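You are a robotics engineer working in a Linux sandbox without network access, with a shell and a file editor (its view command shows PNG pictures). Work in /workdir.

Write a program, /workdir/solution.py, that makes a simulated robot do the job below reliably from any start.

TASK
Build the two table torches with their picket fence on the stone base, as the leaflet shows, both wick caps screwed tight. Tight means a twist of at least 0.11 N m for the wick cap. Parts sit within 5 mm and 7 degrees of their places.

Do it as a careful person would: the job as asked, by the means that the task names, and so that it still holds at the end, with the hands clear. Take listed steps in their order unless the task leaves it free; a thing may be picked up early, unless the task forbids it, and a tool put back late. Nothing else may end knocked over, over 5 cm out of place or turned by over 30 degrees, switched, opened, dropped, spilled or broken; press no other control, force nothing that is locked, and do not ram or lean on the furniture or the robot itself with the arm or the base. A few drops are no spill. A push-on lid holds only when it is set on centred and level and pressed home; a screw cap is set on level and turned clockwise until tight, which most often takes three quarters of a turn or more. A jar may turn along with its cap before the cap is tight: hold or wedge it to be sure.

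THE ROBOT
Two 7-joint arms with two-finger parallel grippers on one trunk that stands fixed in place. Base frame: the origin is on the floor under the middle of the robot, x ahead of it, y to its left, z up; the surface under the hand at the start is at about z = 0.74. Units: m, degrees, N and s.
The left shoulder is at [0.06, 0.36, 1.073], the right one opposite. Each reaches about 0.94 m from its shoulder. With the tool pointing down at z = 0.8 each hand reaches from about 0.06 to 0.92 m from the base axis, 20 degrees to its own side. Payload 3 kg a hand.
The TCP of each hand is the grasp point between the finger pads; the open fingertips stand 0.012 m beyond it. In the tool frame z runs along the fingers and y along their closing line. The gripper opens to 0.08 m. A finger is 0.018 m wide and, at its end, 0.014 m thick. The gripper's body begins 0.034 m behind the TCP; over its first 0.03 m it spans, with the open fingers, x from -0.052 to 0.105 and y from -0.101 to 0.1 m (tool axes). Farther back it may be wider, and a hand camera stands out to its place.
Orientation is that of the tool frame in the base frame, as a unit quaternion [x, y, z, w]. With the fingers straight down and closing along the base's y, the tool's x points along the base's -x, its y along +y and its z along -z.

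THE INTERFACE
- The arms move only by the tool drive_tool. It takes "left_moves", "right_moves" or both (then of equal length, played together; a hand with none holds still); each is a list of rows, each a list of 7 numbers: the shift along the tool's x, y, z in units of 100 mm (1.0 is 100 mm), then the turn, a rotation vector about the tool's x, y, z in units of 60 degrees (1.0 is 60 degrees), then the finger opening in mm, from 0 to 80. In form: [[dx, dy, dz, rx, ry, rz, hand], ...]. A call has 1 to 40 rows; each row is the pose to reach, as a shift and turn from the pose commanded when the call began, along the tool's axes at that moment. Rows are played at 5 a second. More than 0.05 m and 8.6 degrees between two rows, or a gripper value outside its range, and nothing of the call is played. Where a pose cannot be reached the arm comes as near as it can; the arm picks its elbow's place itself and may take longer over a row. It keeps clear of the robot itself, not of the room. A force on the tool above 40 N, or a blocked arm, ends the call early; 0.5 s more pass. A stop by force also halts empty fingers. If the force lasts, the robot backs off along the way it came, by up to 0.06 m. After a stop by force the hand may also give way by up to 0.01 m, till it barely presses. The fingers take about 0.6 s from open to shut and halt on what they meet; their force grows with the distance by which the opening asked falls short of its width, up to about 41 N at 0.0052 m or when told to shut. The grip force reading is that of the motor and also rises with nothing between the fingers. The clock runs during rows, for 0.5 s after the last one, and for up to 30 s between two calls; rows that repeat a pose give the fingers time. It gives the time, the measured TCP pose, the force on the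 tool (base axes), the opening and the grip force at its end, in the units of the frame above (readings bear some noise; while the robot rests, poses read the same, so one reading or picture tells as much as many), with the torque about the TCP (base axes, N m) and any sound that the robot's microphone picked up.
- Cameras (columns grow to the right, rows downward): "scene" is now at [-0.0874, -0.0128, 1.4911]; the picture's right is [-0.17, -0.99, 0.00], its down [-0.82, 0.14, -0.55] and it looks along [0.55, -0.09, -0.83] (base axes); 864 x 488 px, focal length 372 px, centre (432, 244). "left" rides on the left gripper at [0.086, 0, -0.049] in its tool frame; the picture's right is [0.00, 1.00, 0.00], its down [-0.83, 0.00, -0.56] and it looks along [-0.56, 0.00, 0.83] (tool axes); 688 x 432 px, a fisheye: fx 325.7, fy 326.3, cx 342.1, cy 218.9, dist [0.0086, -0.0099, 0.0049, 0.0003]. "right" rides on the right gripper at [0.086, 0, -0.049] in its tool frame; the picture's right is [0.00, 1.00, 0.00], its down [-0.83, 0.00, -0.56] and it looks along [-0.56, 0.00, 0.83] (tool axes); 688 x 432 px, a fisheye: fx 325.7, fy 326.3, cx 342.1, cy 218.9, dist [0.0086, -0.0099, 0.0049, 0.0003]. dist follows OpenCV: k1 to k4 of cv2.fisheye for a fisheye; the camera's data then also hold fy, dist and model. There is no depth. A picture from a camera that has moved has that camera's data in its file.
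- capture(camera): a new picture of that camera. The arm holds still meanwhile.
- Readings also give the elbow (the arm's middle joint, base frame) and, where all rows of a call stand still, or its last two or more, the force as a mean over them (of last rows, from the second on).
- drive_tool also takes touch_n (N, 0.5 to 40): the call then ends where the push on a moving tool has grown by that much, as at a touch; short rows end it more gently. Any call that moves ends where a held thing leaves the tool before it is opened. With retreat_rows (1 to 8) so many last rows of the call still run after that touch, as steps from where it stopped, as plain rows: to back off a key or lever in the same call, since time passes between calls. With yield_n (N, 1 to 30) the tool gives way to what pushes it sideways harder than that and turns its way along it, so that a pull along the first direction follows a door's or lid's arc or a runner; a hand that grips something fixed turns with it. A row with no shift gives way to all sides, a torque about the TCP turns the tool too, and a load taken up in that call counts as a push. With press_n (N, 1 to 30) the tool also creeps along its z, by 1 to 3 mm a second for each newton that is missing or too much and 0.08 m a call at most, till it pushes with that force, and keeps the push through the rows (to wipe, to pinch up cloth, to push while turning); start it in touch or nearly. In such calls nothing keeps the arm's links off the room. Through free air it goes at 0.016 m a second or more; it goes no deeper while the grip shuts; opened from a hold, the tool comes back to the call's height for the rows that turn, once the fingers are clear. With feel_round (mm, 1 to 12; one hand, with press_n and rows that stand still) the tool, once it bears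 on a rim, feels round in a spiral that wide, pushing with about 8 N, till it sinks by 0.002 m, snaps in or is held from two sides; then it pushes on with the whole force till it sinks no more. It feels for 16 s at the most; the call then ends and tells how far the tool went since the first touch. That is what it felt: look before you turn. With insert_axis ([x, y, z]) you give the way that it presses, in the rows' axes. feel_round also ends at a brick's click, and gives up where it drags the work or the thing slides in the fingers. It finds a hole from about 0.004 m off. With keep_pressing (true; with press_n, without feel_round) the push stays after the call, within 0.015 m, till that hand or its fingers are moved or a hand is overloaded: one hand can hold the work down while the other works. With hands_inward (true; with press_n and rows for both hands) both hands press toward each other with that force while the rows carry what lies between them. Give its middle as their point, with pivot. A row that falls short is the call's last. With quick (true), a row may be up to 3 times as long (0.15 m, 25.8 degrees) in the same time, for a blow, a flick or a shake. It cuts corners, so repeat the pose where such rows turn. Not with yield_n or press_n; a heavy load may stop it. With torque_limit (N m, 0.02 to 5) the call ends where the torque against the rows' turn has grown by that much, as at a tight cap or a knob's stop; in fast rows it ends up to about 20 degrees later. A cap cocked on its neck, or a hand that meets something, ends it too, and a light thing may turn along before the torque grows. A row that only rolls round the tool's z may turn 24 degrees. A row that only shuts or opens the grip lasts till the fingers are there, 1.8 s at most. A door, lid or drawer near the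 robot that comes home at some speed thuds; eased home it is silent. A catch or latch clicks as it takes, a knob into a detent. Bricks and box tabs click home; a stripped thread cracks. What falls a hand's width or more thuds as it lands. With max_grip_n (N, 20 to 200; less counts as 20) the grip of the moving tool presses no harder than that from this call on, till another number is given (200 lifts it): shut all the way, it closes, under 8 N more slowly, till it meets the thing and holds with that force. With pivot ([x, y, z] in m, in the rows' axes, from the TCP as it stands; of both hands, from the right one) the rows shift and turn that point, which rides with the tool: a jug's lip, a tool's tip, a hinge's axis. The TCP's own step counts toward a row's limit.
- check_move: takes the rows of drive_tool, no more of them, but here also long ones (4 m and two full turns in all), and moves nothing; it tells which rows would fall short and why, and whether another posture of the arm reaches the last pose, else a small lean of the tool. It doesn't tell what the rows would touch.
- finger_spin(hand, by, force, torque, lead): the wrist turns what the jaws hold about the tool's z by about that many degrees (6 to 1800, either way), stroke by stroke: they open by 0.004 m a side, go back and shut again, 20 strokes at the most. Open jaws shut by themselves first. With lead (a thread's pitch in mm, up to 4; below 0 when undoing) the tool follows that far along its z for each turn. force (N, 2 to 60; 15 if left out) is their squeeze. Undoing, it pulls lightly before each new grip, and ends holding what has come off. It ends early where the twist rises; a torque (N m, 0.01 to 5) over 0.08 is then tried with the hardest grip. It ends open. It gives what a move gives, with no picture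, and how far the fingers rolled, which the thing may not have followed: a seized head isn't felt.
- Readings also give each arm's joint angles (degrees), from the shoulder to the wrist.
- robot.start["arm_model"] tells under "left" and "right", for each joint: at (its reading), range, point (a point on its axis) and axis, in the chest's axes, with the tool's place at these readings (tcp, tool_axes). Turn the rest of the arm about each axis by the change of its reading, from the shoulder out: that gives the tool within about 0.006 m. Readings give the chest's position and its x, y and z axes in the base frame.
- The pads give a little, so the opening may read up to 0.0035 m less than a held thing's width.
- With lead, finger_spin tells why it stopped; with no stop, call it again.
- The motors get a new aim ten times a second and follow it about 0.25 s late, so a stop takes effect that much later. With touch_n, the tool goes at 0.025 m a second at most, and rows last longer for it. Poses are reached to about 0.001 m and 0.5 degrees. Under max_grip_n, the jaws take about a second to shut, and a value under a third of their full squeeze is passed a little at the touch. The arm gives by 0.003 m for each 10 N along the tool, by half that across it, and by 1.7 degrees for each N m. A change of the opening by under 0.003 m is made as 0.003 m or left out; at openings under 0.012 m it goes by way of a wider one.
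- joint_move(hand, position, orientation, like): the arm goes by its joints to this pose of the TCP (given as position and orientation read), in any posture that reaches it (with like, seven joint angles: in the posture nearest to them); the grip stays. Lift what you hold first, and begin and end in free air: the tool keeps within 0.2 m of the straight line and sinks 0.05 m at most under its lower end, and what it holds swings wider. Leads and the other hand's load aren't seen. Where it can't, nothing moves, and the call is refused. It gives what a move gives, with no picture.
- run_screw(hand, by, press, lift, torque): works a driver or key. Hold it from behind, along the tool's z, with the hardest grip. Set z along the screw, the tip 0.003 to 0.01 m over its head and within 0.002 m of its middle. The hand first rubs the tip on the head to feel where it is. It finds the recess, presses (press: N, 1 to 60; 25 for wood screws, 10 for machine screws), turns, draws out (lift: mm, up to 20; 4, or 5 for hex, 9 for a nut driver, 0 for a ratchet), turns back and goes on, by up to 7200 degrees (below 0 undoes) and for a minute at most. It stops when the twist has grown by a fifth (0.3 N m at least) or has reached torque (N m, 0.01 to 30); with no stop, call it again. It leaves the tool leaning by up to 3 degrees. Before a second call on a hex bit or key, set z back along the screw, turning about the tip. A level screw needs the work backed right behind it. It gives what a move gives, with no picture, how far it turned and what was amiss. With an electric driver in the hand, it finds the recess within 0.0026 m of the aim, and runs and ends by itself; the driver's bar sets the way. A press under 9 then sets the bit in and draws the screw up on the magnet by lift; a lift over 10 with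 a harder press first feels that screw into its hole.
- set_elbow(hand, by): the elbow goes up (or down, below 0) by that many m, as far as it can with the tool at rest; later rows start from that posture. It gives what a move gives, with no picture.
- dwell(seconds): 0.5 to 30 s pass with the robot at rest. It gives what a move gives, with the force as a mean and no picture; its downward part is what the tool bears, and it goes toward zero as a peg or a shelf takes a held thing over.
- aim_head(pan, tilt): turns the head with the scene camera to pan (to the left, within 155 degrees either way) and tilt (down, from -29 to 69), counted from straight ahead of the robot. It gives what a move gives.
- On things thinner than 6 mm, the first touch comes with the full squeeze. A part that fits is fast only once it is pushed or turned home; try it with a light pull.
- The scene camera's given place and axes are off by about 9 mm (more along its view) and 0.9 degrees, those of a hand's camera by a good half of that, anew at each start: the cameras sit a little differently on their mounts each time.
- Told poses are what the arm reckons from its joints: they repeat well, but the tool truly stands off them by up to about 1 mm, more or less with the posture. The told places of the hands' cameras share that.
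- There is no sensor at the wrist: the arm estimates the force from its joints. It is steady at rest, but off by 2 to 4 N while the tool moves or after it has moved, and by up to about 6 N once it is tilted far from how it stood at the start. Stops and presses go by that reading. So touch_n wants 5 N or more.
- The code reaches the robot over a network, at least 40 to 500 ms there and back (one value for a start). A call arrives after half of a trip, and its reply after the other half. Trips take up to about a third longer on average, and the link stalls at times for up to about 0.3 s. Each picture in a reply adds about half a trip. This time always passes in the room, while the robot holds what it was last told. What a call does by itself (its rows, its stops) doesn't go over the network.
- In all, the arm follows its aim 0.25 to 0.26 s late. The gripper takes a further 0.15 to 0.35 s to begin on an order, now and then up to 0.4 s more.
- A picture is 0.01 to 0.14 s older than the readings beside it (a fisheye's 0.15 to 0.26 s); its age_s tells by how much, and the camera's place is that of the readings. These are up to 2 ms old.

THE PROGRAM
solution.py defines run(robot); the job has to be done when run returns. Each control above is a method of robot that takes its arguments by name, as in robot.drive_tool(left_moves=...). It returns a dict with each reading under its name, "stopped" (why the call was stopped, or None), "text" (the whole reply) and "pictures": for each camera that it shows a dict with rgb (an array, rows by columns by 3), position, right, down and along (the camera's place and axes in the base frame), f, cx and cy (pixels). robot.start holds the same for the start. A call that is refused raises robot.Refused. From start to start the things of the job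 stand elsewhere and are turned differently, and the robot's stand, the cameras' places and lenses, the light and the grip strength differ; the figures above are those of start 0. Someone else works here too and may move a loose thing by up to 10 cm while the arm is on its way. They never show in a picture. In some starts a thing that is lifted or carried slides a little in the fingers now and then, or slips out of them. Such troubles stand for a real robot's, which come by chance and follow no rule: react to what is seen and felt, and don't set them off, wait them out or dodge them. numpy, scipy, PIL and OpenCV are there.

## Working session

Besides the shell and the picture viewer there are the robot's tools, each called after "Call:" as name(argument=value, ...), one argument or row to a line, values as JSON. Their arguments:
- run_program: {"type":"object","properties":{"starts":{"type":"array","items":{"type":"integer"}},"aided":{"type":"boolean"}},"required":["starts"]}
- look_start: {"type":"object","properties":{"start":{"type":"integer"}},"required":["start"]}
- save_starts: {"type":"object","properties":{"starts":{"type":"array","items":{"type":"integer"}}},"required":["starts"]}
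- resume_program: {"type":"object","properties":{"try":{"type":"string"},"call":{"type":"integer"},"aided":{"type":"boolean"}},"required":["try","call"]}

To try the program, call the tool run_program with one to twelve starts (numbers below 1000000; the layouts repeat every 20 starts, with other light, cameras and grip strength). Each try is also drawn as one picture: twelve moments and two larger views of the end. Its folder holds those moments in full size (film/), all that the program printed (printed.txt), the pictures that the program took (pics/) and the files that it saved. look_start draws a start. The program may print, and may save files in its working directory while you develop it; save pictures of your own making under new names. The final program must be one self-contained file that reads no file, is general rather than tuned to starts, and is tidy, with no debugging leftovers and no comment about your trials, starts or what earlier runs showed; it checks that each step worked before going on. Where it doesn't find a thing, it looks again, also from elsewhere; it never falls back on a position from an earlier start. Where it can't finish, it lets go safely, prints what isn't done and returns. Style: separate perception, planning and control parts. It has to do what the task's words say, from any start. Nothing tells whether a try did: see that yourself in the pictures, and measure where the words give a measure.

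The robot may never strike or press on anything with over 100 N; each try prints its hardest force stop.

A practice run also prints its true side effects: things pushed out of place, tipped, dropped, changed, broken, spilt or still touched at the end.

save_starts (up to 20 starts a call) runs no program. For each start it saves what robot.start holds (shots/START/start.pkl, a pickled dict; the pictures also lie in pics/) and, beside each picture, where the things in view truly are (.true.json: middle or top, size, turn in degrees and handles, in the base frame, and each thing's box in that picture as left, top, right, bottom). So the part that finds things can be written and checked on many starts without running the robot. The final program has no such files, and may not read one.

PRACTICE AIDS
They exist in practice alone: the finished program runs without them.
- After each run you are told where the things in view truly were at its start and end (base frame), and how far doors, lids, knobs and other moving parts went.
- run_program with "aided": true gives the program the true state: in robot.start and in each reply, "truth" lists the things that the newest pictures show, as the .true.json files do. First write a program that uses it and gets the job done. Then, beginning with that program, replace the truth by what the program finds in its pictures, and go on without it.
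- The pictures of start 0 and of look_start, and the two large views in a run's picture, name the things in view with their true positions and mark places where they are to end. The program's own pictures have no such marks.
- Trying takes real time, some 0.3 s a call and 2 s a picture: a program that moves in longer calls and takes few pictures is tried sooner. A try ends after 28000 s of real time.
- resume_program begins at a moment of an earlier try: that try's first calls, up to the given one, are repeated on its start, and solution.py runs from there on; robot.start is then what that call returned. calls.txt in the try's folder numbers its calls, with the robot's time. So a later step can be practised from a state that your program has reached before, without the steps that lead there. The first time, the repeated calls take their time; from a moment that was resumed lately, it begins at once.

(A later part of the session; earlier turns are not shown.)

View /workdir/runs/034_start902/film.png

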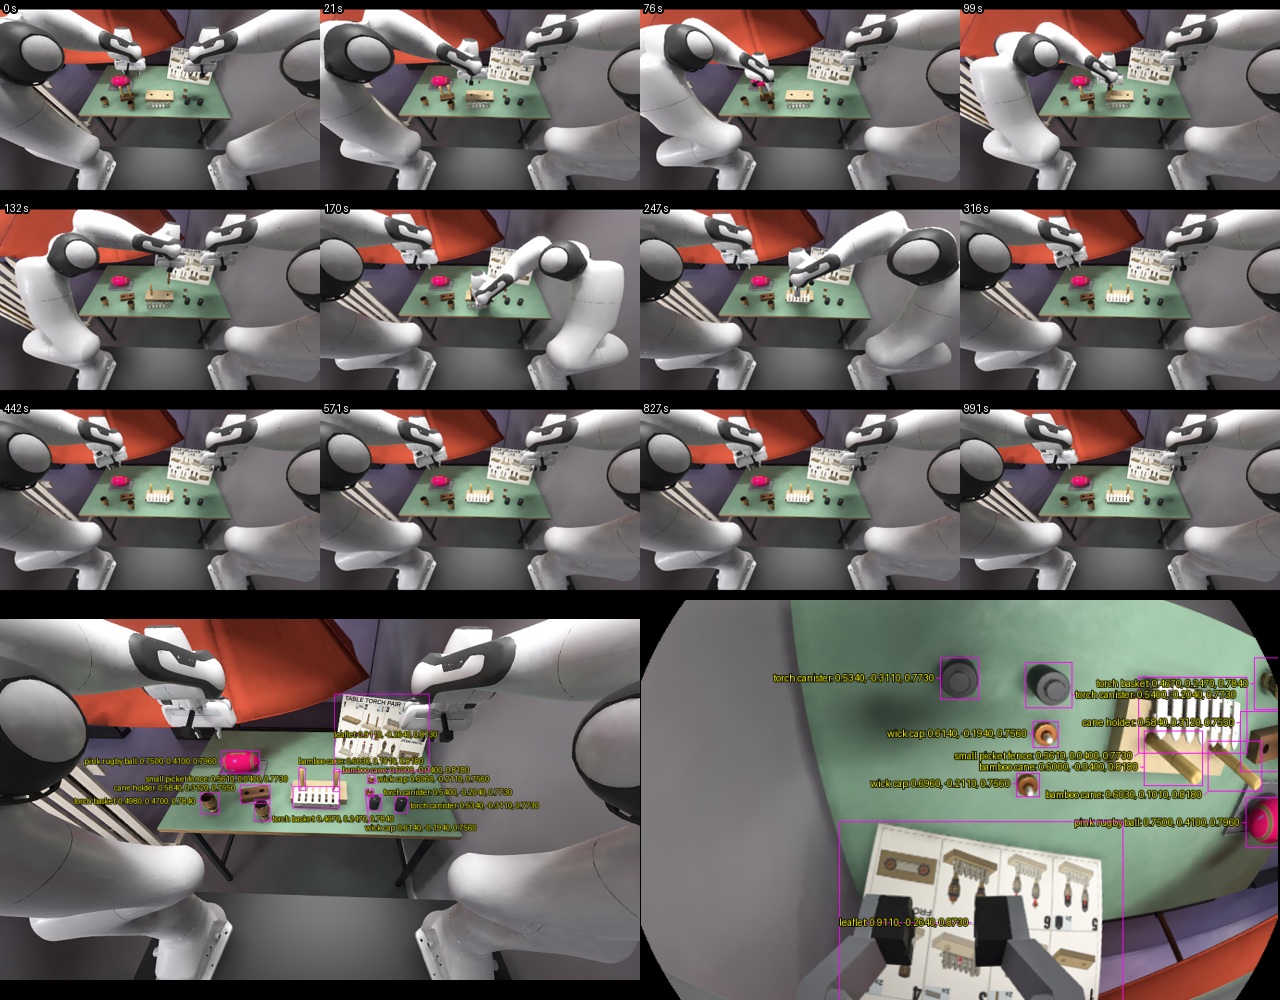

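View /workdir/runs/034_start908/film.png

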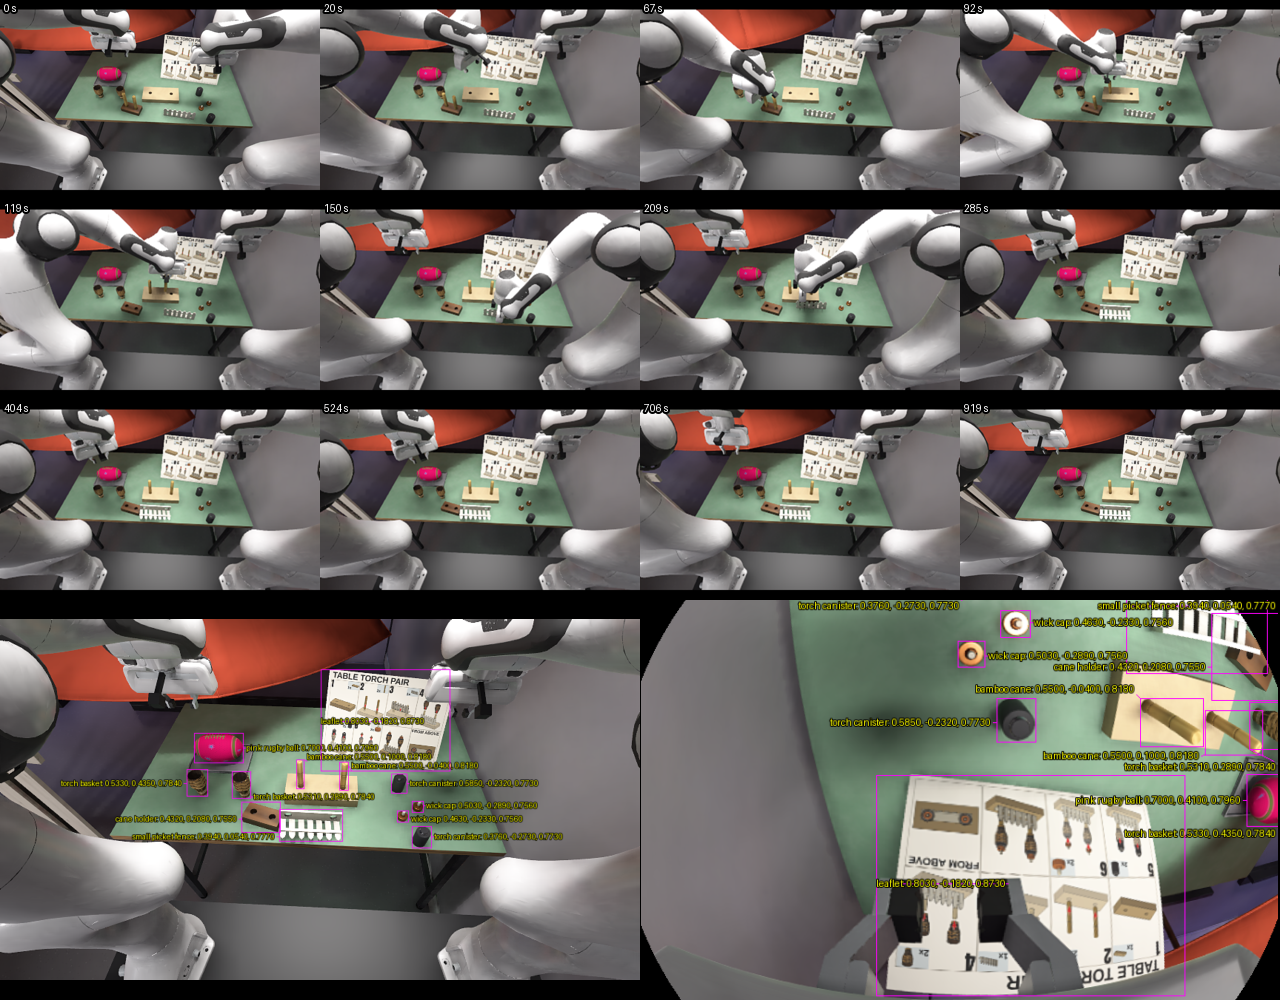

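```bash
cd /workdir; ls; wc -l src/*.py; cmp solution.py dev/final_031.py && echo same
```

```text
__pycache__
build.sh
dev
pics
runs
shots
solution.py
src
start0
view
    68 src/10_head.py
   253 src/20_shapes.py
    97 src/30_view.py
   117 src/35_fit.py
    86 src/40_search.py
   230 src/50_world.py
   196 src/60_body.py
   414 src/65_plan.py
   161 src/70_control.py
   427 src/80_job.py
  2049 total
same
```

```bash
cd /workdir; cat build.sh; ls src; cat src/$(ls src | head -1) | head -300
```

```text
#!/bin/bash
cd /workdir; if [ "$1" = final ]; then F=$(ls src/*.py); else F="$(ls src/*.py) dev/trace.py $*"; fi
python3 -c "
import sys
open('solution.py','w').write('\n\n\n'.join(open(f).read().strip('\n') for f in sys.argv[1:])+'\n')" $F
python3 -m py_compile solution.py && wc -l solution.py
10_head.py
20_shapes.py
30_view.py
35_fit.py
40_search.py
50_world.py
60_body.py
65_plan.py
70_control.py
80_job.py
"""Builds the two table torches and their picket fence on the stone base.

The steps follow the leaflet: canes into the stone, fence over the canes, baskets on the
canes, canisters into the baskets, wick caps on and tight. Lengths are in m, angles in
degrees. The parts of this file: shapes, perception, planning, control, the job.
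"""
from collections import Counter
from contextlib import suppress
from dataclasses import dataclass, replace
from functools import cache, cached_property, partial
from itertools import islice, product

import cv2
import numpy as np
from scipy.ndimage import binary_erosion, binary_opening
from scipy.spatial import ConvexHull, KDTree
from scipy.spatial.distance import cdist
from scipy.spatial.transform import Rotation

cv2.setNumThreads(1)

TABLE = 0.74
UP = np.array([0.0, 0.0, 1.0])


class Trouble(Exception):
    """A step did not work."""


def placed(position, yaw=0.0):
    """The upright frame at a position, as a 4 x 4 matrix."""
    frame = np.eye(4)
    frame[:3, :3] = Rotation.from_euler("z", yaw, degrees=True).as_matrix()
    frame[:3, 3] = position
    return frame


def nudge(change):
    """The frame for a shift and a turn (a rotation vector in rad)."""
    frame = placed(change[:3])
    frame[:3, :3] = Rotation.from_rotvec(change[3:]).as_matrix()
    return frame


def tipped(lean):
    return nudge(np.radians([0, 0, 0, -lean, 0, 0]))


def apply(frame, points):
    return np.asarray(points) @ frame[:3, :3].T + frame[:3, 3]


def yaw_of(frame):
    return np.degrees(np.arctan2(frame[1, 0], frame[0, 0]))


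def lean_of(frame):
    return np.degrees(np.arccos(np.clip(frame[2, 2], -1, 1)))


def wrapped(angle):
    return (angle + 180) % 360 - 180


def length(vectors):
    return np.linalg.norm(vectors, axis=-1)
```

```bash
cd /workdir; cat src/20_shapes.py src/30_view.py
```

```text
# ======================================================================== shapes


def ring(radius, z, x=0.0, y=0.0, count=40):
    turn = np.linspace(0, 2 * np.pi, count, endpoint=False)
    return np.c_[x + radius * np.cos(turn), y + radius * np.sin(turn), np.full(count, z)]


def lathe(*profile):
    """A convex round body from (radius, height) pairs."""
    return np.concatenate([ring(radius, z) for radius, z in profile])


def block(xs, ys, zs):
    return np.array([(x, y, z) for x in xs for y in ys for z in zs], float)


def trace(corners, spacing):
    """Evenly spaced points and their directions along a closed line."""
    steps = np.roll(corners, -1, axis=0) - corners
    sizes = length(steps)
    ends = np.cumsum(sizes)
    at = np.arange(spacing / 2, ends[-1], spacing)
    i = np.searchsorted(ends, at)
    directions = steps[i] / sizes[i, None]
    return corners[i] + directions * (at - ends[i] + sizes[i])[:, None], directions


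class Shape:
    """A thing as convex pieces, and further edges that show on it. Its origin is under its foot."""

    def __init__(self, colour, pieces, edges=(), spacing=0.002):
        self.colour, self.pieces, self.edges, self.spacing = colour, pieces, list(edges), spacing
        self.faces = [np.unique(ConvexHull(piece).equations.round(7), axis=0) for piece in pieces]
        self.corners = np.concatenate(pieces)
        self.height = self.corners[:, 2].max()

    def moved(self, frame):
        return Shape(self.colour, [apply(frame, piece) for piece in self.pieces],
                     [apply(frame, edge) for edge in self.edges], self.spacing)

    def distance(self, points):
        """About how far the points are outside the thing; below 0 inside."""
        return np.min([(points @ f[:, :3].T + f[:, 3]).max(axis=1) for f in self.faces], axis=0)

    @cached_property
    def balls(self):
        """Small balls (x, y, z, radius) that line the surface from within."""
        axes = [np.arange(low + 0.002, high, 0.008) for low, high in zip(self.corners.min(0), self.corners.max(0))]
        points = np.stack(np.meshgrid(*axes), axis=-1).reshape(-1, 3)
        sparse = np.unique(np.round(self.corners / 0.005), axis=0, return_index=True)[1]
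        balls = np.r_[np.c_[points, -self.distance(points)], np.c_[self.corners[sparse], 0 * sparse]]
        return balls[(balls[:, 3] >= 0) & (balls[:, 3] < 0.008)]

    def hides(self, eye, points, skin=0.0004):
        """Which of the points lie behind the thing as seen from the eye."""
        hidden = np.zeros(len(points), bool)
        for faces in self.faces:
            rate = (points - eye) @ faces[:, :3].T
            reach = -(faces[:, :3] @ eye + faces[:, 3] + skin) / np.where(rate == 0, 1e-12, rate)
            enters = np.where(rate < 0, reach, 0).max(axis=1)
            leaves = np.where(rate >= 0, reach, 1).min(axis=1)
            hidden |= enters < np.minimum(leaves, 1)
        return hidden

    def outline(self, eye):
        """Points and directions of the edges that can be seen from the eye."""
        along = self.corners.mean(axis=0) - eye
        axes = np.linalg.svd(along[None])[2]
        lines = list(self.edges)
        for piece in self.pieces:
            seen = (piece - eye) @ axes.T
            flat = (seen[:, 1:] / seen[:, :1]).astype(np.float32)
            lines.append(piece[cv2.convexHull(flat, returnPoints=False)[:, 0]])
        traces = [trace(line, self.spacing) for line in lines]
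        points, directions = (np.concatenate(part) for part in zip(*traces))
        shown = ~self.hides(eye, points)
        return points[shown], directions[shown]


HOLE_Y = 0.07
STONE_TOP = 0.036
STONE_SHAPE = Shape(
    "sand", [block((-0.055, 0.055), (-0.12, 0.12), (0, STONE_TOP))],
    [block((-0.055, 0.055), (-0.12, 0.12), (STONE_TOP,))[[0, 1, 3, 2]]]
    + [ring(0.0106, STONE_TOP, y=y) for y in (-HOLE_Y, HOLE_Y)], spacing=0.003)


CANE_SHAPE = Shape("bamboo", [lathe((0.0083, 0), (0.01, 0.0037), (0.01, 0.1363), (0.0083, 0.14))])

# What a cane stands in, be it its holder or the stone.
SOCKET_SHAPE = Shape("sand", [lathe((0.018, -0.006), (0.018, 0.026))])

WALL_X = -0.019
PLATE_TOP = 0.008
PICKET = ((0.009, 0), (0.009, 0.0634), (0.0059, 0.072), (0, 0.0785))
FENCE_SHAPE = Shape(
    "white",
    [block((WALL_X, 0.019), (-0.095, 0.095), (0, PLATE_TOP)),
     block((WALL_X, -0.0147), (-0.095, 0.095), (0.0465, 0.0558))]
    + [np.concatenate([block((-0.023, WALL_X), (y - half, y + half), (z,)) for half, z in PICKET])
       for y in 0.028 * np.arange(-3, 4)],
    [ring(0.0112, PLATE_TOP, y=y) for y in (-HOLE_Y, HOLE_Y)], spacing=0.003)

BASKET_SHAPE = Shape(
    "wicker",
    [lathe((0.0149, 0), (0.0149, 0.02)), lathe((0.016, 0.011), (0.016, 0.018)),
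     lathe((0.0158, 0.0207), (0.026, 0.0455), (0.0262, 0.0815), (0.0234, 0.088))],
    [ring(0.022, 0.088)])

CANISTER_SHAPE = Shape(
    "black",
    [lathe((0.0196, 0), (0.021, 0.0019), (0.021, 0.0528), (0.0196, 0.055)),
     lathe((0.0126, 0.05), (0.0126, 0.0622), (0.0114, 0.065))])

CAP_SHAPE = Shape(
    "copper",
    [lathe((0.0151, 0), (0.016, 0.0005), (0.016, 0.0135), (0.014, 0.015)),
     lathe((0.0046, 0.0192), (0.0051, 0.0304), (0.0035, 0.033))],
    [ring(0.0153, 0.0142)], spacing=0.0015)

# The leaflet leans back on its stand. Its origin is at the middle of its front edge.
LEAFLET_SHAPE = Shape(
    "white", [np.concatenate([block((x,), (-0.21, 0.21), (z,)) for x, z in ((0, 0), (0.135, 0.262), (0.193, 0))])],
    spacing=0.006)

BALL_SHAPE = Shape(
    "pink", [lathe(*((0.052 * np.cos(turn), 0.088 * np.sin(turn)) for turn in np.radians(range(-84, 85, 14))))],
    spacing=0.004).moved(placed((0, 0, 0.056)) @ tipped(90))

# A finger's pad, tip, shank and root as seen along the tool's x: y from its inner face, and z.
FINGER = (((0.0002, 0.0089), (0.009, 0.0089), (0.009, -0.0063), (0.0002, -0.0063)),
          ((0.009, 0.0089), (0.014, 0.0089), (0.014, -0.0063), (0.009, -0.0063)),
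          ((0.008, -0.0066), (0.0155, -0.0066), (0.026, -0.0225), (0.0183, -0.0225)),
          ((0.013, -0.0235), (0.026, -0.0235), (0.026, -0.036), (0.013, -0.036)))


@cache
def fingers_shape(opening):
    """Both fingers, in the tool's frame."""
    return Shape("black", [np.array([(x, side * (opening / 2 + y), z) for x in (-0.0088, 0.0088) for y, z in piece])
                           for side in (-1, 1) for piece in FINGER])


@dataclass(frozen=True)
class Kind:
    """A kind of part and how it is handled. Heights count from the table."""
    name: str
    shape: Shape
    grip: tuple             # where the fingers take it, in its own frame
    width: float            # between the fingers
    opening: float          # of the fingers round it
    entry: float            # the height at which it begins to go onto its seat
    seat: float
    stands: float = 0.0     # the height of its foot where it is laid out
    round: bool = True
    lies: tuple = ()        # the leans at which it rests when it has fallen over
    handles: tuple = ()     # how far from its foot the fingers may take it then
    aside: tuple = (0,)     # how far to the side of the grip they may take it to move it out of a tight place
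    most_tip: float = 90.0  # how far the hand turns it up to stand it; 0 if it goes straight to its seat


STONE = Kind("stone", STONE_SHAPE, (0, 0, 0), 0.11, 0, entry=0, seat=0, round=False)
LEAFLET = Kind("leaflet", LEAFLET_SHAPE, (0, 0, 0), 0, 0, entry=0, seat=0, round=False)
BALL = Kind("ball", BALL_SHAPE, (0, 0, 0), 0, 0, entry=0, seat=0, round=False)
CANE = Kind("cane", CANE_SHAPE, (0, 0, 0.122), 0.0192, 0.044, entry=STONE_TOP, seat=0.008, stands=0.006,
            lies=(90,), handles=(0.115, 0.07, 0.025))
FENCE = Kind("fence", FENCE_SHAPE, (-0.021, 0, 0.07), 0.0036, 0.03, entry=0.148, seat=STONE_TOP, round=False,
             aside=(0, -0.028, 0.028, -0.056, 0.056))
BASKET = Kind("basket", BASKET_SHAPE, (0, 0, 0.070), 0.052, 0.075, entry=0.148, seat=0.126,
              lies=(76, 90, 179), handles=(0.068, 0.01))
CANISTER = Kind("canister", CANISTER_SHAPE, (0, 0, 0.054), 0.0406, 0.064, entry=0.214, seat=0.1715,
                lies=(90,), handles=(0.043, 0.0325), most_tip=85)
CAP = Kind("cap", CAP_SHAPE, (0, 0, 0.018), 0.031, 0.054, entry=0.2365, seat=0.2335,
           lies=(90, 123), handles=(0.011,), most_tip=0)
TORCHES = {"left": HOLE_Y, "right": -HOLE_Y}
# The parts in the leaflet's order, with their seats along the stone.
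PARTS = {kind: TORCHES if kind.round else {"picket": 0.0} for kind in (CANE, FENCE, BASKET, CANISTER, CAP)}
SEATS = [(kind, y) for kind, seats in PARTS.items() for y in seats.values()]
GOES_ON = {FENCE: CANE, BASKET: CANE, CANISTER: BASKET, CAP: CANISTER}
CAP_TIGHT = 0.2265
LOWEST_GRIP = 0.018
UPSIDE_DOWN = 170


@dataclass(eq=False)
class Thing:
    kind: Kind
    frame: np.ndarray

    @property
    def shape(self):
        return self.kind.shape

    @property
    def place(self):
        return self.frame[:3, 3]

    @property
    def middle(self):
        return apply(self.frame, self.shape.height / 2 * UP)

    @property
    def lowest(self):
        """The height of its lowest point over the table."""
        return apply(self.frame, self.shape.corners)[:, 2].min() - TABLE

    @property
    def fallen(self):
        return self.kind.round and lean_of(self.frame) > 8

    @property
    def heading(self):
        """The way its foot points if it has fallen; else the way its x points, if that matters."""
        if self.fallen:
            return np.degrees(np.arctan2(-self.frame[1, 2], -self.frame[0, 2]))
        return 0.0 if self.kind.round else yaw_of(self.frame)

    def grips(self):
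        """The points at which the fingers may take it, the best one first."""
        standing = self.kind.grip + np.outer(self.kind.aside, (0, 1, 0))
        points = apply(self.frame, np.outer(self.kind.handles, UP) if self.fallen else standing)
        return np.maximum(points, (-np.inf, -np.inf, TABLE + self.lowest + LOWEST_GRIP))

    def balls(self):
        return np.c_[apply(self.frame, self.shape.balls[:, :3]), self.shape.balls[:, 3]]

    def upright(self):
        """The thing as it stands on the table once it has settled on its foot."""
        return Thing(self.kind, placed([*self.middle[:2], TABLE], yaw_of(self.frame)))

    def set_on(self, spot, turn=0.0, tip=0.0):
        """The thing as it touches the table with its middle over a spot, turned about the vertical and tipped up."""
        hinge = np.cross(self.frame[:3, 2], UP)
        tilt = nudge(np.r_[0, 0, 0, np.radians(tip) * hinge / max(length(hinge), 1e-9)])
        there = Thing(self.kind, placed([*spot[:2], TABLE], turn) @ tilt @ placed(-self.middle) @ self.frame)
        there.frame[2, 3] -= there.lowest
        return there

    def span(self, tool):
        """How far a tool's fingers have to be apart to pass on both sides of it."""
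        balls = Thing(self.kind, np.linalg.inv(tool) @ self.frame).balls()
        between = balls[np.abs(balls[:, 0]) - balls[:, 3] < 0.012]
        return 2 * (np.abs(between[:, 1]) + between[:, 3]).max(initial=0)

    def gripped(self, tool):
        """Its frame from a tool once the fingers have set it square and centred it."""
        frame = np.linalg.inv(tool) @ self.frame
        axis = frame[:3, 2]
        if abs(axis[1]) < 0.7:
            frame = nudge(np.r_[0, 0, 0, Rotation.align_vectors(axis * (1, 0, 1), axis)[0].as_rotvec()]) @ frame
            frame[1, 3] -= apply(frame, self.kind.grip)[1]
        return frame
# ======================================================================== perception

# Bounds on log(R/G), log(G/B) and log(G), each counted from the table's own colour.
COLOURS = {
    "table": ((-0.15, 0.17), (-0.045, 0.11), (-1.6, 0.7)),
    "sand": ((0.22, 0.38), (-0.02, 0.17), (-0.85, 1.0)),
    "white": ((0.07, 0.28), (-0.24, -0.02), (-0.65, 1.2)),
    "bamboo": ((0.27, 0.50), (0.18, 0.60), (-1.0, 0.6)),
    "wicker": ((0.25, 0.53), (-0.08, 0.42), (-3.5, -0.35)),
    "black": ((0.05, 0.30), (-0.28, -0.04), (-2.5, -0.7)),
    "copper": ((0.36, 0.85), (0.05, 0.70), (-1.3, 0.7)),
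    "orange": ((0.90, 2.00), (-0.05, 0.70), (-1.8, 0.4)),
    "pink": ((1.00, 3.50), (-2.50, -0.50), (-3.5, 0.4)),
}
BIT = {name: np.uint16(1 << i) for i, name in enumerate(COLOURS)}
DIM = np.log(33)
FINGER_ROW = 305
HAND_CAMERA = (0.086, 0, -0.049)


class View:
    """One picture, with the place and lens of its camera. A hand's camera is placed by the tool's frame."""

    def __init__(self, picture, tool=None, hiders=()):
        self.rgb = np.ascontiguousarray(picture["rgb"], np.uint8)
        self.told = np.eye(4)
        self.told[:3, :3] = np.array([picture["right"], picture["down"], picture["along"]]).T
        self.told[:3, 3] = picture["position"] if tool is None else apply(tool, HAND_CAMERA)
        self.focal = np.array([picture["f"], picture.get("fy", picture["f"])])
        self.centre = np.array([picture["cx"], picture["cy"]])
        self.fisheye = picture.get("dist")
        self.tool, self.hiders = tool, list(hiders)
        self.correct(np.zeros(6))

    @cached_property
    def smooth(self):
        return cv2.GaussianBlur(self.rgb.astype(np.float32), (0, 0), 0.6)

    @cached_property
    def colours(self):
        """For each pixel, the bits of the colours that it may have. The table is what is greenest."""
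        red, green, blue = cv2.split(np.log(cv2.GaussianBlur(self.rgb.astype(np.float32), (0, 0), 1) + 6))
        tones = cv2.merge([red - green, green - blue, green])
        greenness = (2 * green - red - blue) * (green > DIM)
        tones -= np.median(tones[greenness >= 0.7 * np.percentile(greenness, 98)], axis=0)
        bits = sum((cv2.inRange(tones, *np.transpose(bounds)) > 0) * BIT[name] for name, bounds in COLOURS.items())
        bits[self.rgb[..., 0] > 248] = BIT["sand"] | BIT["white"] | BIT["copper"] | BIT["bamboo"]
        return bits

    def colours_at(self, points):
        """The colour bits at the points, and which of the points are in clear view."""
        pixels = self.project(points)
        shown = self.shows(pixels)
        columns, rows = np.moveaxis(np.rint(pixels * shown[..., None]).astype(int), -1, 0)
        bits = self.colours[rows, columns] * shown
        if self.tool is not None:
            bits[rows >= FINGER_ROW] &= BIT["table"]
            shown &= (rows < FINGER_ROW) | (bits > 0)
        return bits, shown

    def correct(self, mount):
        """Takes the camera to sit on its mount by this shift and turn (rad) otherwise than told."""
        self.mount, self.frame = mount, self.told @ nudge(mount)
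        self.eye = self.frame[:3, 3]

    def project(self, points):
        """Pixels of points in the base frame; far outside the picture for points behind it."""
        seen = (points - self.eye.astype(points.dtype)) @ self.frame[:3, :3].astype(points.dtype)
        across, depth = seen[..., :2], seen[..., 2]
        if self.fisheye is None:
            scale = 1 / np.maximum(depth, 1e-4)
        else:
            radius = np.hypot(across[..., 0], across[..., 1]) + 1e-9
            angle = np.arctan2(radius, depth)
            scale = angle * np.polyval([*self.fisheye[::-1], 1], np.minimum(angle**2, 2)) / radius
        return (across * scale[..., None] * self.focal + self.centre).astype(points.dtype)

    def shows(self, pixels, border=2):
        size = np.array(self.rgb.shape[1::-1])
        inside = ((pixels >= border) & (pixels < size - 1 - border)).all(axis=-1)
        if self.fisheye is not None:
            inside &= length((pixels - self.centre) / self.focal) < 1.05
        return inside

    def edge_strength(self, pixels, normals, reach):
        """How sharply the colour changes at each half pixel along the normals."""
        steps = np.arange(-2 * reach - 2, 2 * reach + 3) / 2
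        spots = pixels[:, None] + steps[:, None] * normals[:, None]
        along = normals[:, None, ::-1] * [1, -1]
        colour = sum(sample(self.smooth, spots + k * along) for k in (-1, 0, 1)) / 3
        change = length(colour[:, 4:] - colour[:, :-4])
        level = length(colour[:, 4:] + colour[:, :-4]) / 2
        return change / np.sqrt(level + 30) * self.shows(spots[:, 2:-2])


def sample(image, pixels):
    return cv2.remap(image, pixels.astype(np.float32), None, cv2.INTER_LINEAR)
```

```bash
cd /workdir; cat src/35_fit.py src/40_search.py src/50_world.py
```

```text
@dataclass
class Fit:
    frame: np.ndarray
    support: float


def edge_rows(shape, frame, view, hiders, axes):
    """The shape's outline in a view: pixels, normals, and how far they move along the normals
    as the thing is nudged in the frame of the axes (6 columns) or the camera in its own (6 more)."""
    points, directions = shape.outline(apply(np.linalg.inv(frame), view.eye))
    world = apply(frame, points)
    pixels = view.project(world)
    tangents = view.project(apply(frame, points + 1e-4 * directions)) - pixels
    broadside = length(tangents) * length(world - view.eye) / (1e-4 * view.focal[0])
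    keep = view.shows(pixels) & (np.diff(np.floor(np.cumsum(broadside)), prepend=0) > 0)
    for other, place in [*hiders, *(hider for hider in view.hiders if hider[0] is not shape)]:
        back = np.linalg.inv(place)
        keep &= ~other.hides(apply(back, view.eye), apply(back, world), skin=-0.001)
    world, pixels, tangents = world[keep], pixels[keep], tangents[keep]
    normals = tangents[:, ::-1] * [1, -1] / length(tangents)[:, None]
    slope = np.stack([((view.project(world + 1e-5 * axis) - pixels) * normals).sum(axis=1) / 1e-5
                      for axis in np.eye(3)], axis=1)
    columns = [np.c_[slope @ f[:3, :3], np.cross(world - f[:3, 3], slope) @ f[:3, :3]]
               for f in (axes, view.frame)]
    return pixels, normals, np.c_[columns[0], -columns[1]]


def worth(rows):
    """Weights that sum to 1, and favour the outline's points that tell what few others tell."""
    leverage = (rows * np.linalg.solve(rows.T @ rows + np.eye(rows.shape[1]), rows.T).T).sum(axis=1)
    return leverage / leverage.sum()


def vote(strength, slopes, slack):
    """Of many trial nudges, the one that lays the outline on the most edges."""
    reach = strength.shape[1] // 2
    score = cv2.GaussianBlur(np.minimum(strength, 2.5), (0, 1), 2.0)
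    rows, weights = np.arange(len(score)), worth(slopes * slack)
    random = np.random.default_rng(0)
    best = np.zeros(len(slack))
    for spread in (1.0, 0.4, 0.15):
        trials = best + random.normal(size=(500, len(slack))) * slack * spread
        trials[0] = best
        moves = np.clip(np.rint(2 * trials @ slopes.T).astype(int), -reach, reach) + reach
        unlikely = 0.01 * ((trials / np.maximum(slack, 1e-9)) ** 2).sum(axis=1)
        best = trials[(score[rows, moves] @ weights - unlikely).argmax()]
    return best


def nearest_edges(strength, spread):
    """For each row the offset in pixels of the strong edge near its middle, and its strength."""
    offsets = (np.arange(strength.shape[1]) - strength.shape[1] // 2) / 2
    left, middle, right = strength[:, :-2], strength[:, 1:-1], strength[:, 2:]
    peaks = np.where((middle >= left) & (middle > right), middle, 0)
    rows = np.arange(len(peaks))
    i = (peaks * np.exp(-0.5 * (offsets[1:-1] / spread) ** 2)).argmax(axis=1)
    left, middle, right = left[rows, i], middle[rows, i], right[rows, i]
    between = (right - left) / np.maximum(2 * (2 * middle - left - right), 1e-6)
    return offsets[1:-1][i] + np.clip(between, -0.5, 0.5) / 2, peaks[rows, i]


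def fit_outline(shape, frame, views, slack, hiders=(), in_hand=False, mount_slack=(0,) * 6):
    """Moves the shape from a guessed frame until its outline lies on the edges in the views.

    slack tells how far off the guess may be: shifts along and turns about level axes at its foot.
    With in_hand the frame and the slack count from the tool. With mount_slack the views' camera
    is fitted too, and left corrected.
    """
    def moved(by):
        return axes @ nudge(by) @ np.linalg.inv(axes) @ frame

    axes = np.eye(4) if in_hand else placed(frame[:3, 3], yaw_of(frame))
    slack = np.r_[slack, mount_slack] * np.tile([1, 1, 1, *[np.pi / 180] * 3], 2)
    change, support, mount = np.zeros(12), 0.0, views[0].mount
    for spread in (None, 2.5, 1.5, 1.0, 1.0):
        now = moved(change[:6])
        rows = []
        for view in views:
            if any(mount_slack):
                view.correct(mount + change[6:])
            base = view.tool if in_hand else np.eye(4)
            rows.append(edge_rows(shape, base @ now, view, hiders, base @ axes @ nudge(change[:6])))
        slopes = np.concatenate([row[2] for row in rows])
        if len(slopes) < 20:
            return Fit(frame, 0.0)
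        reach = 6 if spread else int(np.clip(3 * length(slopes * slack).max(), 6, 60))
        strength = np.concatenate([view.edge_strength(*row[:2], reach)
                                   for view, row in zip(views, rows) if len(row[0])])
        if spread is None:
            change = vote(strength, slopes, slack)
            continue
        offsets, peaks = nearest_edges(strength, 1.5 * spread)
        step, scaled = np.zeros(12), slopes * slack
        for _ in range(5):
            misses = offsets - slopes @ step
            weights = np.minimum(peaks, 1.5) / (1 + (1.5 * misses / spread) ** 2) ** 2 / 6
            pull = scaled.T @ (weights * offsets) - change / np.maximum(slack, 1e-9)
            step = slack * np.linalg.solve(scaled.T * weights @ scaled + np.eye(12), pull)
        change = change + step
        support = worth(scaled) @ ((np.abs(misses) < 0.9 + 0.0003 * length(slopes[:, :3])) & (peaks > 0.5))
    return Fit(moved(change[:6]), support)


def locate(shape, frame, views, slacks, hiders=(), in_hand=False):
    """The fit within the first slack, or within a further one if that is distinctly better."""
    best = None
    for slack in slacks:
        fit = fit_outline(shape, frame, views, slack, hiders, in_hand)
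        if best is None or fit.support > best.support + 0.08:
            best = fit
        if best.support > 0.9:
            break
    return best


CELL = 0.005
LEVEL = 0.01
LOW_LEVELS = 4
PARASOL_RIM = TABLE + 0.28


class Volume:
    """What colours the views show for each cell of a box of space over the table."""

    def __init__(self, views, middle, reach, height):
        xs, ys = (np.arange(c - r, c + r, CELL, dtype=np.float32) for c, r in zip(middle, reach))
        self.ground = np.stack(np.meshgrid(xs, ys, indexing="ij"), axis=-1)
        self.heights = np.arange(LEVEL / 2, height, LEVEL)
        self.bits = np.zeros((len(views), len(self.heights), len(xs), len(ys)), np.uint16)
        self.seen = np.zeros(self.bits.shape[1:], np.uint8)
        for k, height in enumerate(self.heights):
            points = np.dstack([self.ground, np.full(self.seen[k].shape, TABLE + height, np.float32)])
            for i, view in enumerate(views):
                self.bits[i, k], shown = view.colours_at(points)
                self.seen[k] += shown

    def count(self, colour):
        return (self.bits & BIT[colour] > 0).sum(axis=0, dtype=np.uint8)

    def share(self, colour):
        return self.count(colour) / np.maximum(self.seen, 1).astype(np.float32)

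    def table(self):
        """Which cells lie over the table."""
        green = cv2.morphologyEx(np.uint8(self.share("table")[0] > 0.5), cv2.MORPH_OPEN, np.ones((5, 5), np.uint8))
        mask = np.zeros_like(green)
        if green.any():
            cv2.fillConvexPoly(mask, cv2.convexHull(cv2.findNonZero(green)), 1)
        return mask > 0

    def matches(self, shape, yaws, foot=0.0, count=4):
        """The frames at which the shape is most filled with its colour and has the table around it."""
        contrast = self.share(shape.colour) - self.share("table")
        radius = length(shape.corners[:, :2]).max()
        half = int(radius / CELL) + 4
        steps = np.arange(-half, half + 1) * CELL
        levels = np.flatnonzero(self.heights < foot + shape.height + 0.015)
        z, x, y = np.meshgrid(self.heights[levels] - foot, steps, steps, indexing="ij")
        distance = shape.distance(np.c_[x.ravel(), y.ravel(), z.ravel()]).reshape(x.shape)
        inside = np.clip(0.5 - distance / CELL, 0, 1)
        around = (distance > 0.005) & (distance < 0.016)
        weights = inside / inside.sum() - 0.8 * around / around.sum()
        scores = np.zeros((len(yaws), *self.ground.shape[:2]), np.float32)
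        for score, yaw in zip(scores, yaws):
            turn = cv2.getRotationMatrix2D((half, half), float(yaw), 1)
            for k in levels:
                score += cv2.filter2D(contrast[k], -1, cv2.warpAffine(weights[k], turn, weights[k].shape))
        scores[:, ~binary_erosion(self.table())] = -1
        found = []
        for _ in range(count):
            i, *cell = np.unravel_index(scores.argmax(), scores.shape)
            place = self.ground[tuple(cell)]
            found.append((float(scores.max()), placed([*place, TABLE + foot], yaws[i])))
            alike = np.abs(wrapped(np.asarray(yaws) - yaws[i])) < 45
            scores[alike[:, None, None] & (length(self.ground - place) < 0.035)] = -1
        return found

    def clutter(self):
        """Points on whatever stands on the table: where no view sees through to the table's top.

        Thin columns are left out: they are gaps between things into which no view reached.
        """
        solid = np.logical_and.accumulate(self.count("table") == 0, axis=0)
        solid &= np.logical_or.accumulate(binary_erosion(self.table(), iterations=3)) & (self.seen[0] >= 2)
        solid = solid[:, ::2, ::2]
        solid[LOW_LEVELS:] = binary_opening(solid[LOW_LEVELS:], np.ones((1, 5, 5)))
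        k, i, j = np.nonzero(solid & ~binary_erosion(solid, border_value=1))
        return np.c_[self.ground[2 * i, 2 * j], TABLE + self.heights[k]]


def parasol_points(views):
    """Points on the rim of the parasol that reaches over the table, and on its canopy."""
    xs, ys = np.meshgrid(np.arange(0.3, 1.4, CELL), np.arange(-0.7, 0.9, CELL))
    plane = np.dstack([xs, ys, np.full(xs.shape, PARASOL_RIM)])
    orange = sum(view.colours_at(plane)[0] & BIT["orange"] > 0 for view in views)
    inner = cv2.morphologyEx(np.uint8(orange > 0), cv2.MORPH_OPEN, np.ones((9, 9), np.uint8)) > 0
    if not inner.any():
        return np.zeros((0, 3))
    corners = plane[inner][ConvexHull(plane[inner][:, :2]).vertices]
    rim, directions = trace(corners, 0.012)
    return np.concatenate([rim + rise * (np.cross(UP, directions) + UP) for rise in (0, 0.02, 0.04, 0.06)])


# The share of a thing's outline that lies on edges in the pictures.
FAINT_SUPPORT, LEAST_SUPPORT, FAIR_SUPPORT, SURE_SUPPORT = 0.38, 0.55, 0.62, 0.72
# What a part's standing as it was laid out counts for, beside that share.
LIKELY = 0.04
STONE_YAWS = np.arange(-40, 41, 10)
# The large things on the table that are no part of the job, with the yaws that are tried for them.
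BYSTANDERS = {LEAFLET: np.arange(-25, 26, 5), BALL: np.arange(-90, 90, 15)}
# How far a thing is likely to be, and how far it may be, from where it is thought to be:
# shifts along and turns about x, y and z.
KNOWN_STONE = ((0.003, 0.003, 0, 0, 0, 1),)
SPOTTED_STONE = ((0.006, 0.006, 0, 0, 0, 4),)
SPOTTED_LARGE = ((0.01, 0.01, 0, 0, 0, 3), (0.025, 0.025, 0, 0, 0, 5))
STANDING = ((0.004, 0.004, 0, 0, 0, 3), (0.012, 0.012, 0, 0, 0, 8))
LAID_OUT = ((0.004, 0.004, 0.0007, 0, 0, 3), (0.012, 0.012, 0.0007, 0, 0, 8))
ASKEW = ((0.007, 0.007, 0.0007, 0, 0, 10), (0.006, 0.006, 0.006, 8, 8, 5))
BUILT = ((0.0015, 0.0015, 0.0005, 1, 1, 0.5), (0.006, 0.006, 0.001, 3, 3, 1))
PLACED = ((0.0015, 0.0015, 0.002, 1.5, 1.5, 0.5), (0.007, 0.007, 0.001, 2, 2, 1), (0.003, 0.003, 0.005, 8, 8, 2))
HELD = ((0.0015, 0.0012, 0.0006, 1, 2, 0.5), (0.003, 0.0012, 0.006, 1, 6, 0.5))
# The leans that are tried for a part that has come to rest against something.
PROPPED = (30, 45, 60, 75, 105, 120, 135)
MOUNT_GUESSES = list(product((-0.007, 0, 0.007), (-0.007, 0, 0.007), (-0.01, 0, 0.01)))
MOUNT_SHIFT, MOUNT_TURN = (0.003, 0.003, 0.004, 0, 0, 0), (0.0003, 0.0003, 0.0003, 0.4, 0.4, 0.4)


def spread_out(things, crowd):
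    """The things in their order, but only so many at one place."""
    kept = []
    for thing in things:
        if sum(length((thing.middle - other.middle)[:2]) < 0.05 for other in kept) < crowd:
            kept.append(thing)
    return kept


class World:
    """Where things are, as far as the pictures have shown."""

    def __init__(self):
        self.stone, self.middle = None, None
        self.built, self.loose, self.bystanders = {}, [], {}
        self.room, self.sides, self.table, self.edge = None, None, None, None

    def others(self, *left_out):
        return [thing for thing in (self.stone, *self.built.values(), *self.loose) if thing not in left_out]

    def seat(self, kind, y):
        return self.stone.frame @ placed((0, y, kind.seat))

    def bearers(self, kind, y):
        """The parts on which a part of this kind goes."""
        return [thing for (other, at), thing in self.built.items()
                if other is GOES_ON.get(kind) and (at == y or not kind.round)]

    def mouth(self, kind, y):
        """The frame at which a part begins to go onto its seat."""
        tops = np.array([apply(thing.frame, thing.shape.height * UP) for thing in self.bearers(kind, y)])
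        if len(tops) == 0:
            return self.stone.frame @ placed((0, y, kind.entry))
        across = (tops[0] - tops[-1]) * np.sign(tops[0, 1] - tops[-1, 1])
        return placed([*tops.mean(axis=0)[:2], TABLE + kind.entry], np.degrees(np.arctan2(-across[0], across[1])))

    def sits(self, thing, y):
        """Whether a part is upright and all the way down on its seat."""
        kind = thing.kind
        beside = length(thing.place[:2] - self.mouth(kind, y)[:2, 3])
        above = thing.place[2] - TABLE - kind.seat
        return beside < 0.012 and above < 0.004 and lean_of(thing.frame) < 7

    def due(self, thing):
        """The vacant seat for a loose part that is nearest to it, as y along the stone."""
        vacant = [y for y in PARTS[thing.kind].values() if (thing.kind, y) not in self.built]
        return min(vacant, key=lambda y: length(self.seat(thing.kind, y)[:3, 3] - thing.place))

    def rate(self, thing, views, slacks):
        """Corrects a thing's frame if the views show it near there; tells how much of its outline they show."""
        hiders = [(other.shape, other.frame) for other in self.others(thing)
                  if length(other.place[:2] - thing.place[:2]) < 0.25]
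        if thing.kind is CANE and not thing.fallen:
            hiders.append((SOCKET_SHAPE, thing.frame))
        turns = thing.fallen or not thing.kind.round
        fit = locate(thing.shape, thing.frame, views, np.multiply(slacks, [1] * 5 + [turns]), hiders)
        if fit.support >= LEAST_SUPPORT:
            self.shift(thing, fit.frame)
        return fit.support

    def measure(self, thing, views, slacks):
        """Corrects a thing's frame by the views; tells whether they show it there."""
        return self.rate(thing, views, slacks) >= LEAST_SUPPORT

    def shift(self, thing, frame):
        if thing is self.stone:
            for part in self.built.values():
                part.frame = frame @ np.linalg.inv(thing.frame) @ part.frame
        thing.frame = frame

    def spot_stone(self, views):
        """Takes the stone to be at the likeliest place; tells whether anything there is like it."""
        middle, reach = ((0.62, 0), (0.35, 0.35)) if self.middle is None else (self.middle, (0.26, 0.35))
        score, frame = Volume(views, middle, reach, 0.06).matches(STONE.shape, STONE_YAWS, count=1)[0]
        if score < 0.5:
            return False
        self.stone = self.stone or Thing(STONE, frame)
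        self.shift(self.stone, frame)
        return True

    def find_stone(self, views):
        return (self.measure(self.stone, views, KNOWN_STONE)
                or self.spot_stone(views) and self.measure(self.stone, views, SPOTTED_STONE))

    def calibrate(self, views):
        """How a hand's camera sits on its mount: the fingers show its shift, and the stone its turn."""
        def fit_fingers(shown, mount):
            for view in shown:
                view.correct(mount)
            return fit_outline(shown[0].hiders[0][0], np.eye(4), shown, (0,) * 6, in_hand=True, mount_slack=MOUNT_SHIFT)

        trials = [(fit_fingers(views[1:3], np.r_[shift, 0, 0, 0]).support, views[1].mount) for shift in MOUNT_GUESSES]
        mount = max(trials, key=lambda trial: trial[0])[1]
        for _ in range(3):
            near = fit_fingers(views, mount)
            far = fit_outline(STONE.shape, self.stone.frame, views, (0.005, 0.005, 0.001, 0.05, 0.05, 2),
                              mount_slack=MOUNT_TURN)
            self.shift(self.stone, placed([*far.frame[:2, 3], TABLE], yaw_of(far.frame)))
            mount = views[0].mount
        if min(near.support, far.support) < LEAST_SUPPORT:
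            raise Trouble("the stone and the fingers are not seen clearly")
        return mount

    def missing(self, kind):
        return len(PARTS[kind]) - sum(thing.kind is kind for thing in self.others())

    def is_new(self, thing):
        """Whether a part of its kind is missing, and no known thing is in its place."""
        gaps = (other.shape.distance(apply(np.linalg.inv(other.frame), [thing.middle]))[0] for other in self.others())
        return self.missing(thing.kind) and min(gaps) > 0.006

    def on_stone(self, thing):
        return self.apart(thing.middle[None], [self.stone])[0] < 0.01

    def guesses(self, volume, kind, leans, feet, count):
        """The likeliest places for a part that rests at one of these leans and heights."""
        found = []
        for lean, foot in product(leans, feet):
            rest = Thing(kind, tipped(lean)).set_on((0, 0)).frame
            rest[2, 3] -= TABLE
            yaws = [0] if kind.round and not lean else np.arange(-180, 180, 7.5)
            found += [(score, Thing(kind, frame @ rest))
                      for score, frame in volume.matches(kind.shape.moved(rest), yaws, foot, count=8)]
        things = [thing for _, thing in sorted(found, key=lambda match: -match[0]) if self.is_new(thing)]
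        return spread_out(things, crowd=5)[:count]

    def tumbles(self, thing):
        """Such a part at this one's place, in all the ways that it may lie."""
        for lean, turn in product(thing.kind.lies, range(0, 360, 30)):
            frame = Thing(thing.kind, tipped(lean)).set_on(thing.middle, turn).frame
            yield Thing(thing.kind, placed(STONE_TOP * self.on_stone(thing) * UP) @ frame)

    def adopt(self, supports, least):
        """Takes the best of the rated guesses for the missing parts."""
        for thing in sorted(supports, key=supports.get, reverse=True):
            if supports[thing] >= least and self.is_new(thing):
                thing.frame[2, 3] -= min(thing.lowest, 0)
                self.loose.append(thing)

    def find_parts(self, views):
        """Looks for the missing parts: first as they are laid out, then as they may have come down."""
        volume, supports = Volume(views, self.middle + (0.04, 0), (0.3, 0.62), 0.2), {}
        for kind in filter(self.missing, PARTS):
            for thing in filter(self.is_new, self.guesses(volume, kind, [0], [kind.stands], 8)):
                supports[thing] = self.rate(thing, views, LAID_OUT) + LIKELY
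                self.adopt(supports, SURE_SUPPORT)
        for kind in filter(self.missing, PARTS):
            for thing in self.guesses(volume, kind, [0, *kind.lies], [0, STONE_TOP], 24):
                supports[thing] = self.rate(thing, views, ASKEW)
        self.adopt(supports, SURE_SUPPORT)
        hints = [thing for thing in supports if supports[thing] >= FAINT_SUPPORT and self.is_new(thing)]
        for thing in spread_out(sorted(hints, key=supports.get, reverse=True), crowd=1)[:3]:
            supports |= {other: self.rate(other, views, ASKEW) for other in self.tumbles(thing)}
        self.adopt(supports, FAIR_SUPPORT)
        for kind in filter(self.missing, PARTS):
            for thing in self.guesses(volume, kind, PROPPED if kind.round else (), [0], 16):
                supports[thing] = self.rate(thing, views, ASKEW)
        self.adopt(supports, FAIR_SUPPORT)

    def find_seated(self, views, kind, y):
        """Looks whether a missing part has come down on this seat."""
        for height in np.arange(0, kind.entry - kind.seat + 0.005, 0.008):
            thing = Thing(kind, placed(height * UP) @ self.seat(kind, y))
            if self.missing(kind) and self.rate(thing, views, PLACED) >= FAIR_SUPPORT:
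                self.loose.append(thing)
                return

    def find_bystanders(self, volume, views):
        for kind, yaws in BYSTANDERS.items():
            things = [Thing(kind, frame) for _, frame in volume.matches(kind.shape, yaws)]
            supports = {thing: self.rate(thing, views, SPOTTED_LARGE) for thing in things}
            if max(supports.values()) >= LEAST_SUPPORT:
                self.bystanders[kind] = max(supports, key=supports.get)

    def map_room(self, views, scenes):
        """Notes the table and everything over it that is not part of the job.

        A known shape stands in for the rough hull that the views give, but for what lies low beside it.
        """
        volume = Volume(views, self.middle + (0.04, 0), (0.3, 0.68), 0.28)
        clutter = volume.clutter()
        clutter = clutter[self.apart(clutter, self.others()) > 0.012]
        self.find_bystanders(volume, views)
        for thing in self.bystanders.values():
            clutter = clutter[(self.apart(clutter, [thing]) > 0.06) | (clutter[:, 2] < TABLE + 0.036)]
        points = np.r_[clutter, parasol_points(scenes)]
        self.room = np.concatenate([np.c_[points, np.full(len(points), 0.003)],
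                                    *(thing.balls()[::3] + (0, 0, 0, 0.005) for thing in self.bystanders.values())])
        top = volume.table()
        self.table = volume.ground[binary_erosion(top, iterations=16)]
        self.edge = volume.ground[top & ~binary_erosion(top)]
        self.sides = (self.edge[:, 1].min(), self.edge[:, 1].max())

    def leeway(self, spots, things):
        """How far spots on the table are from the things and the rest of the room, and from the table's edge."""
        gaps = np.minimum(self.apart(spots, things), KDTree(self.room[:, :2]).query(spots)[0])
        return gaps, KDTree(self.edge).query(spots)[0]

    @staticmethod
    def apart(points, things):
        """How far the points are from the things, as seen from above."""
        return KDTree(np.concatenate([thing.balls()[:, :2] for thing in things])).query(points[:, :2])[0]
```

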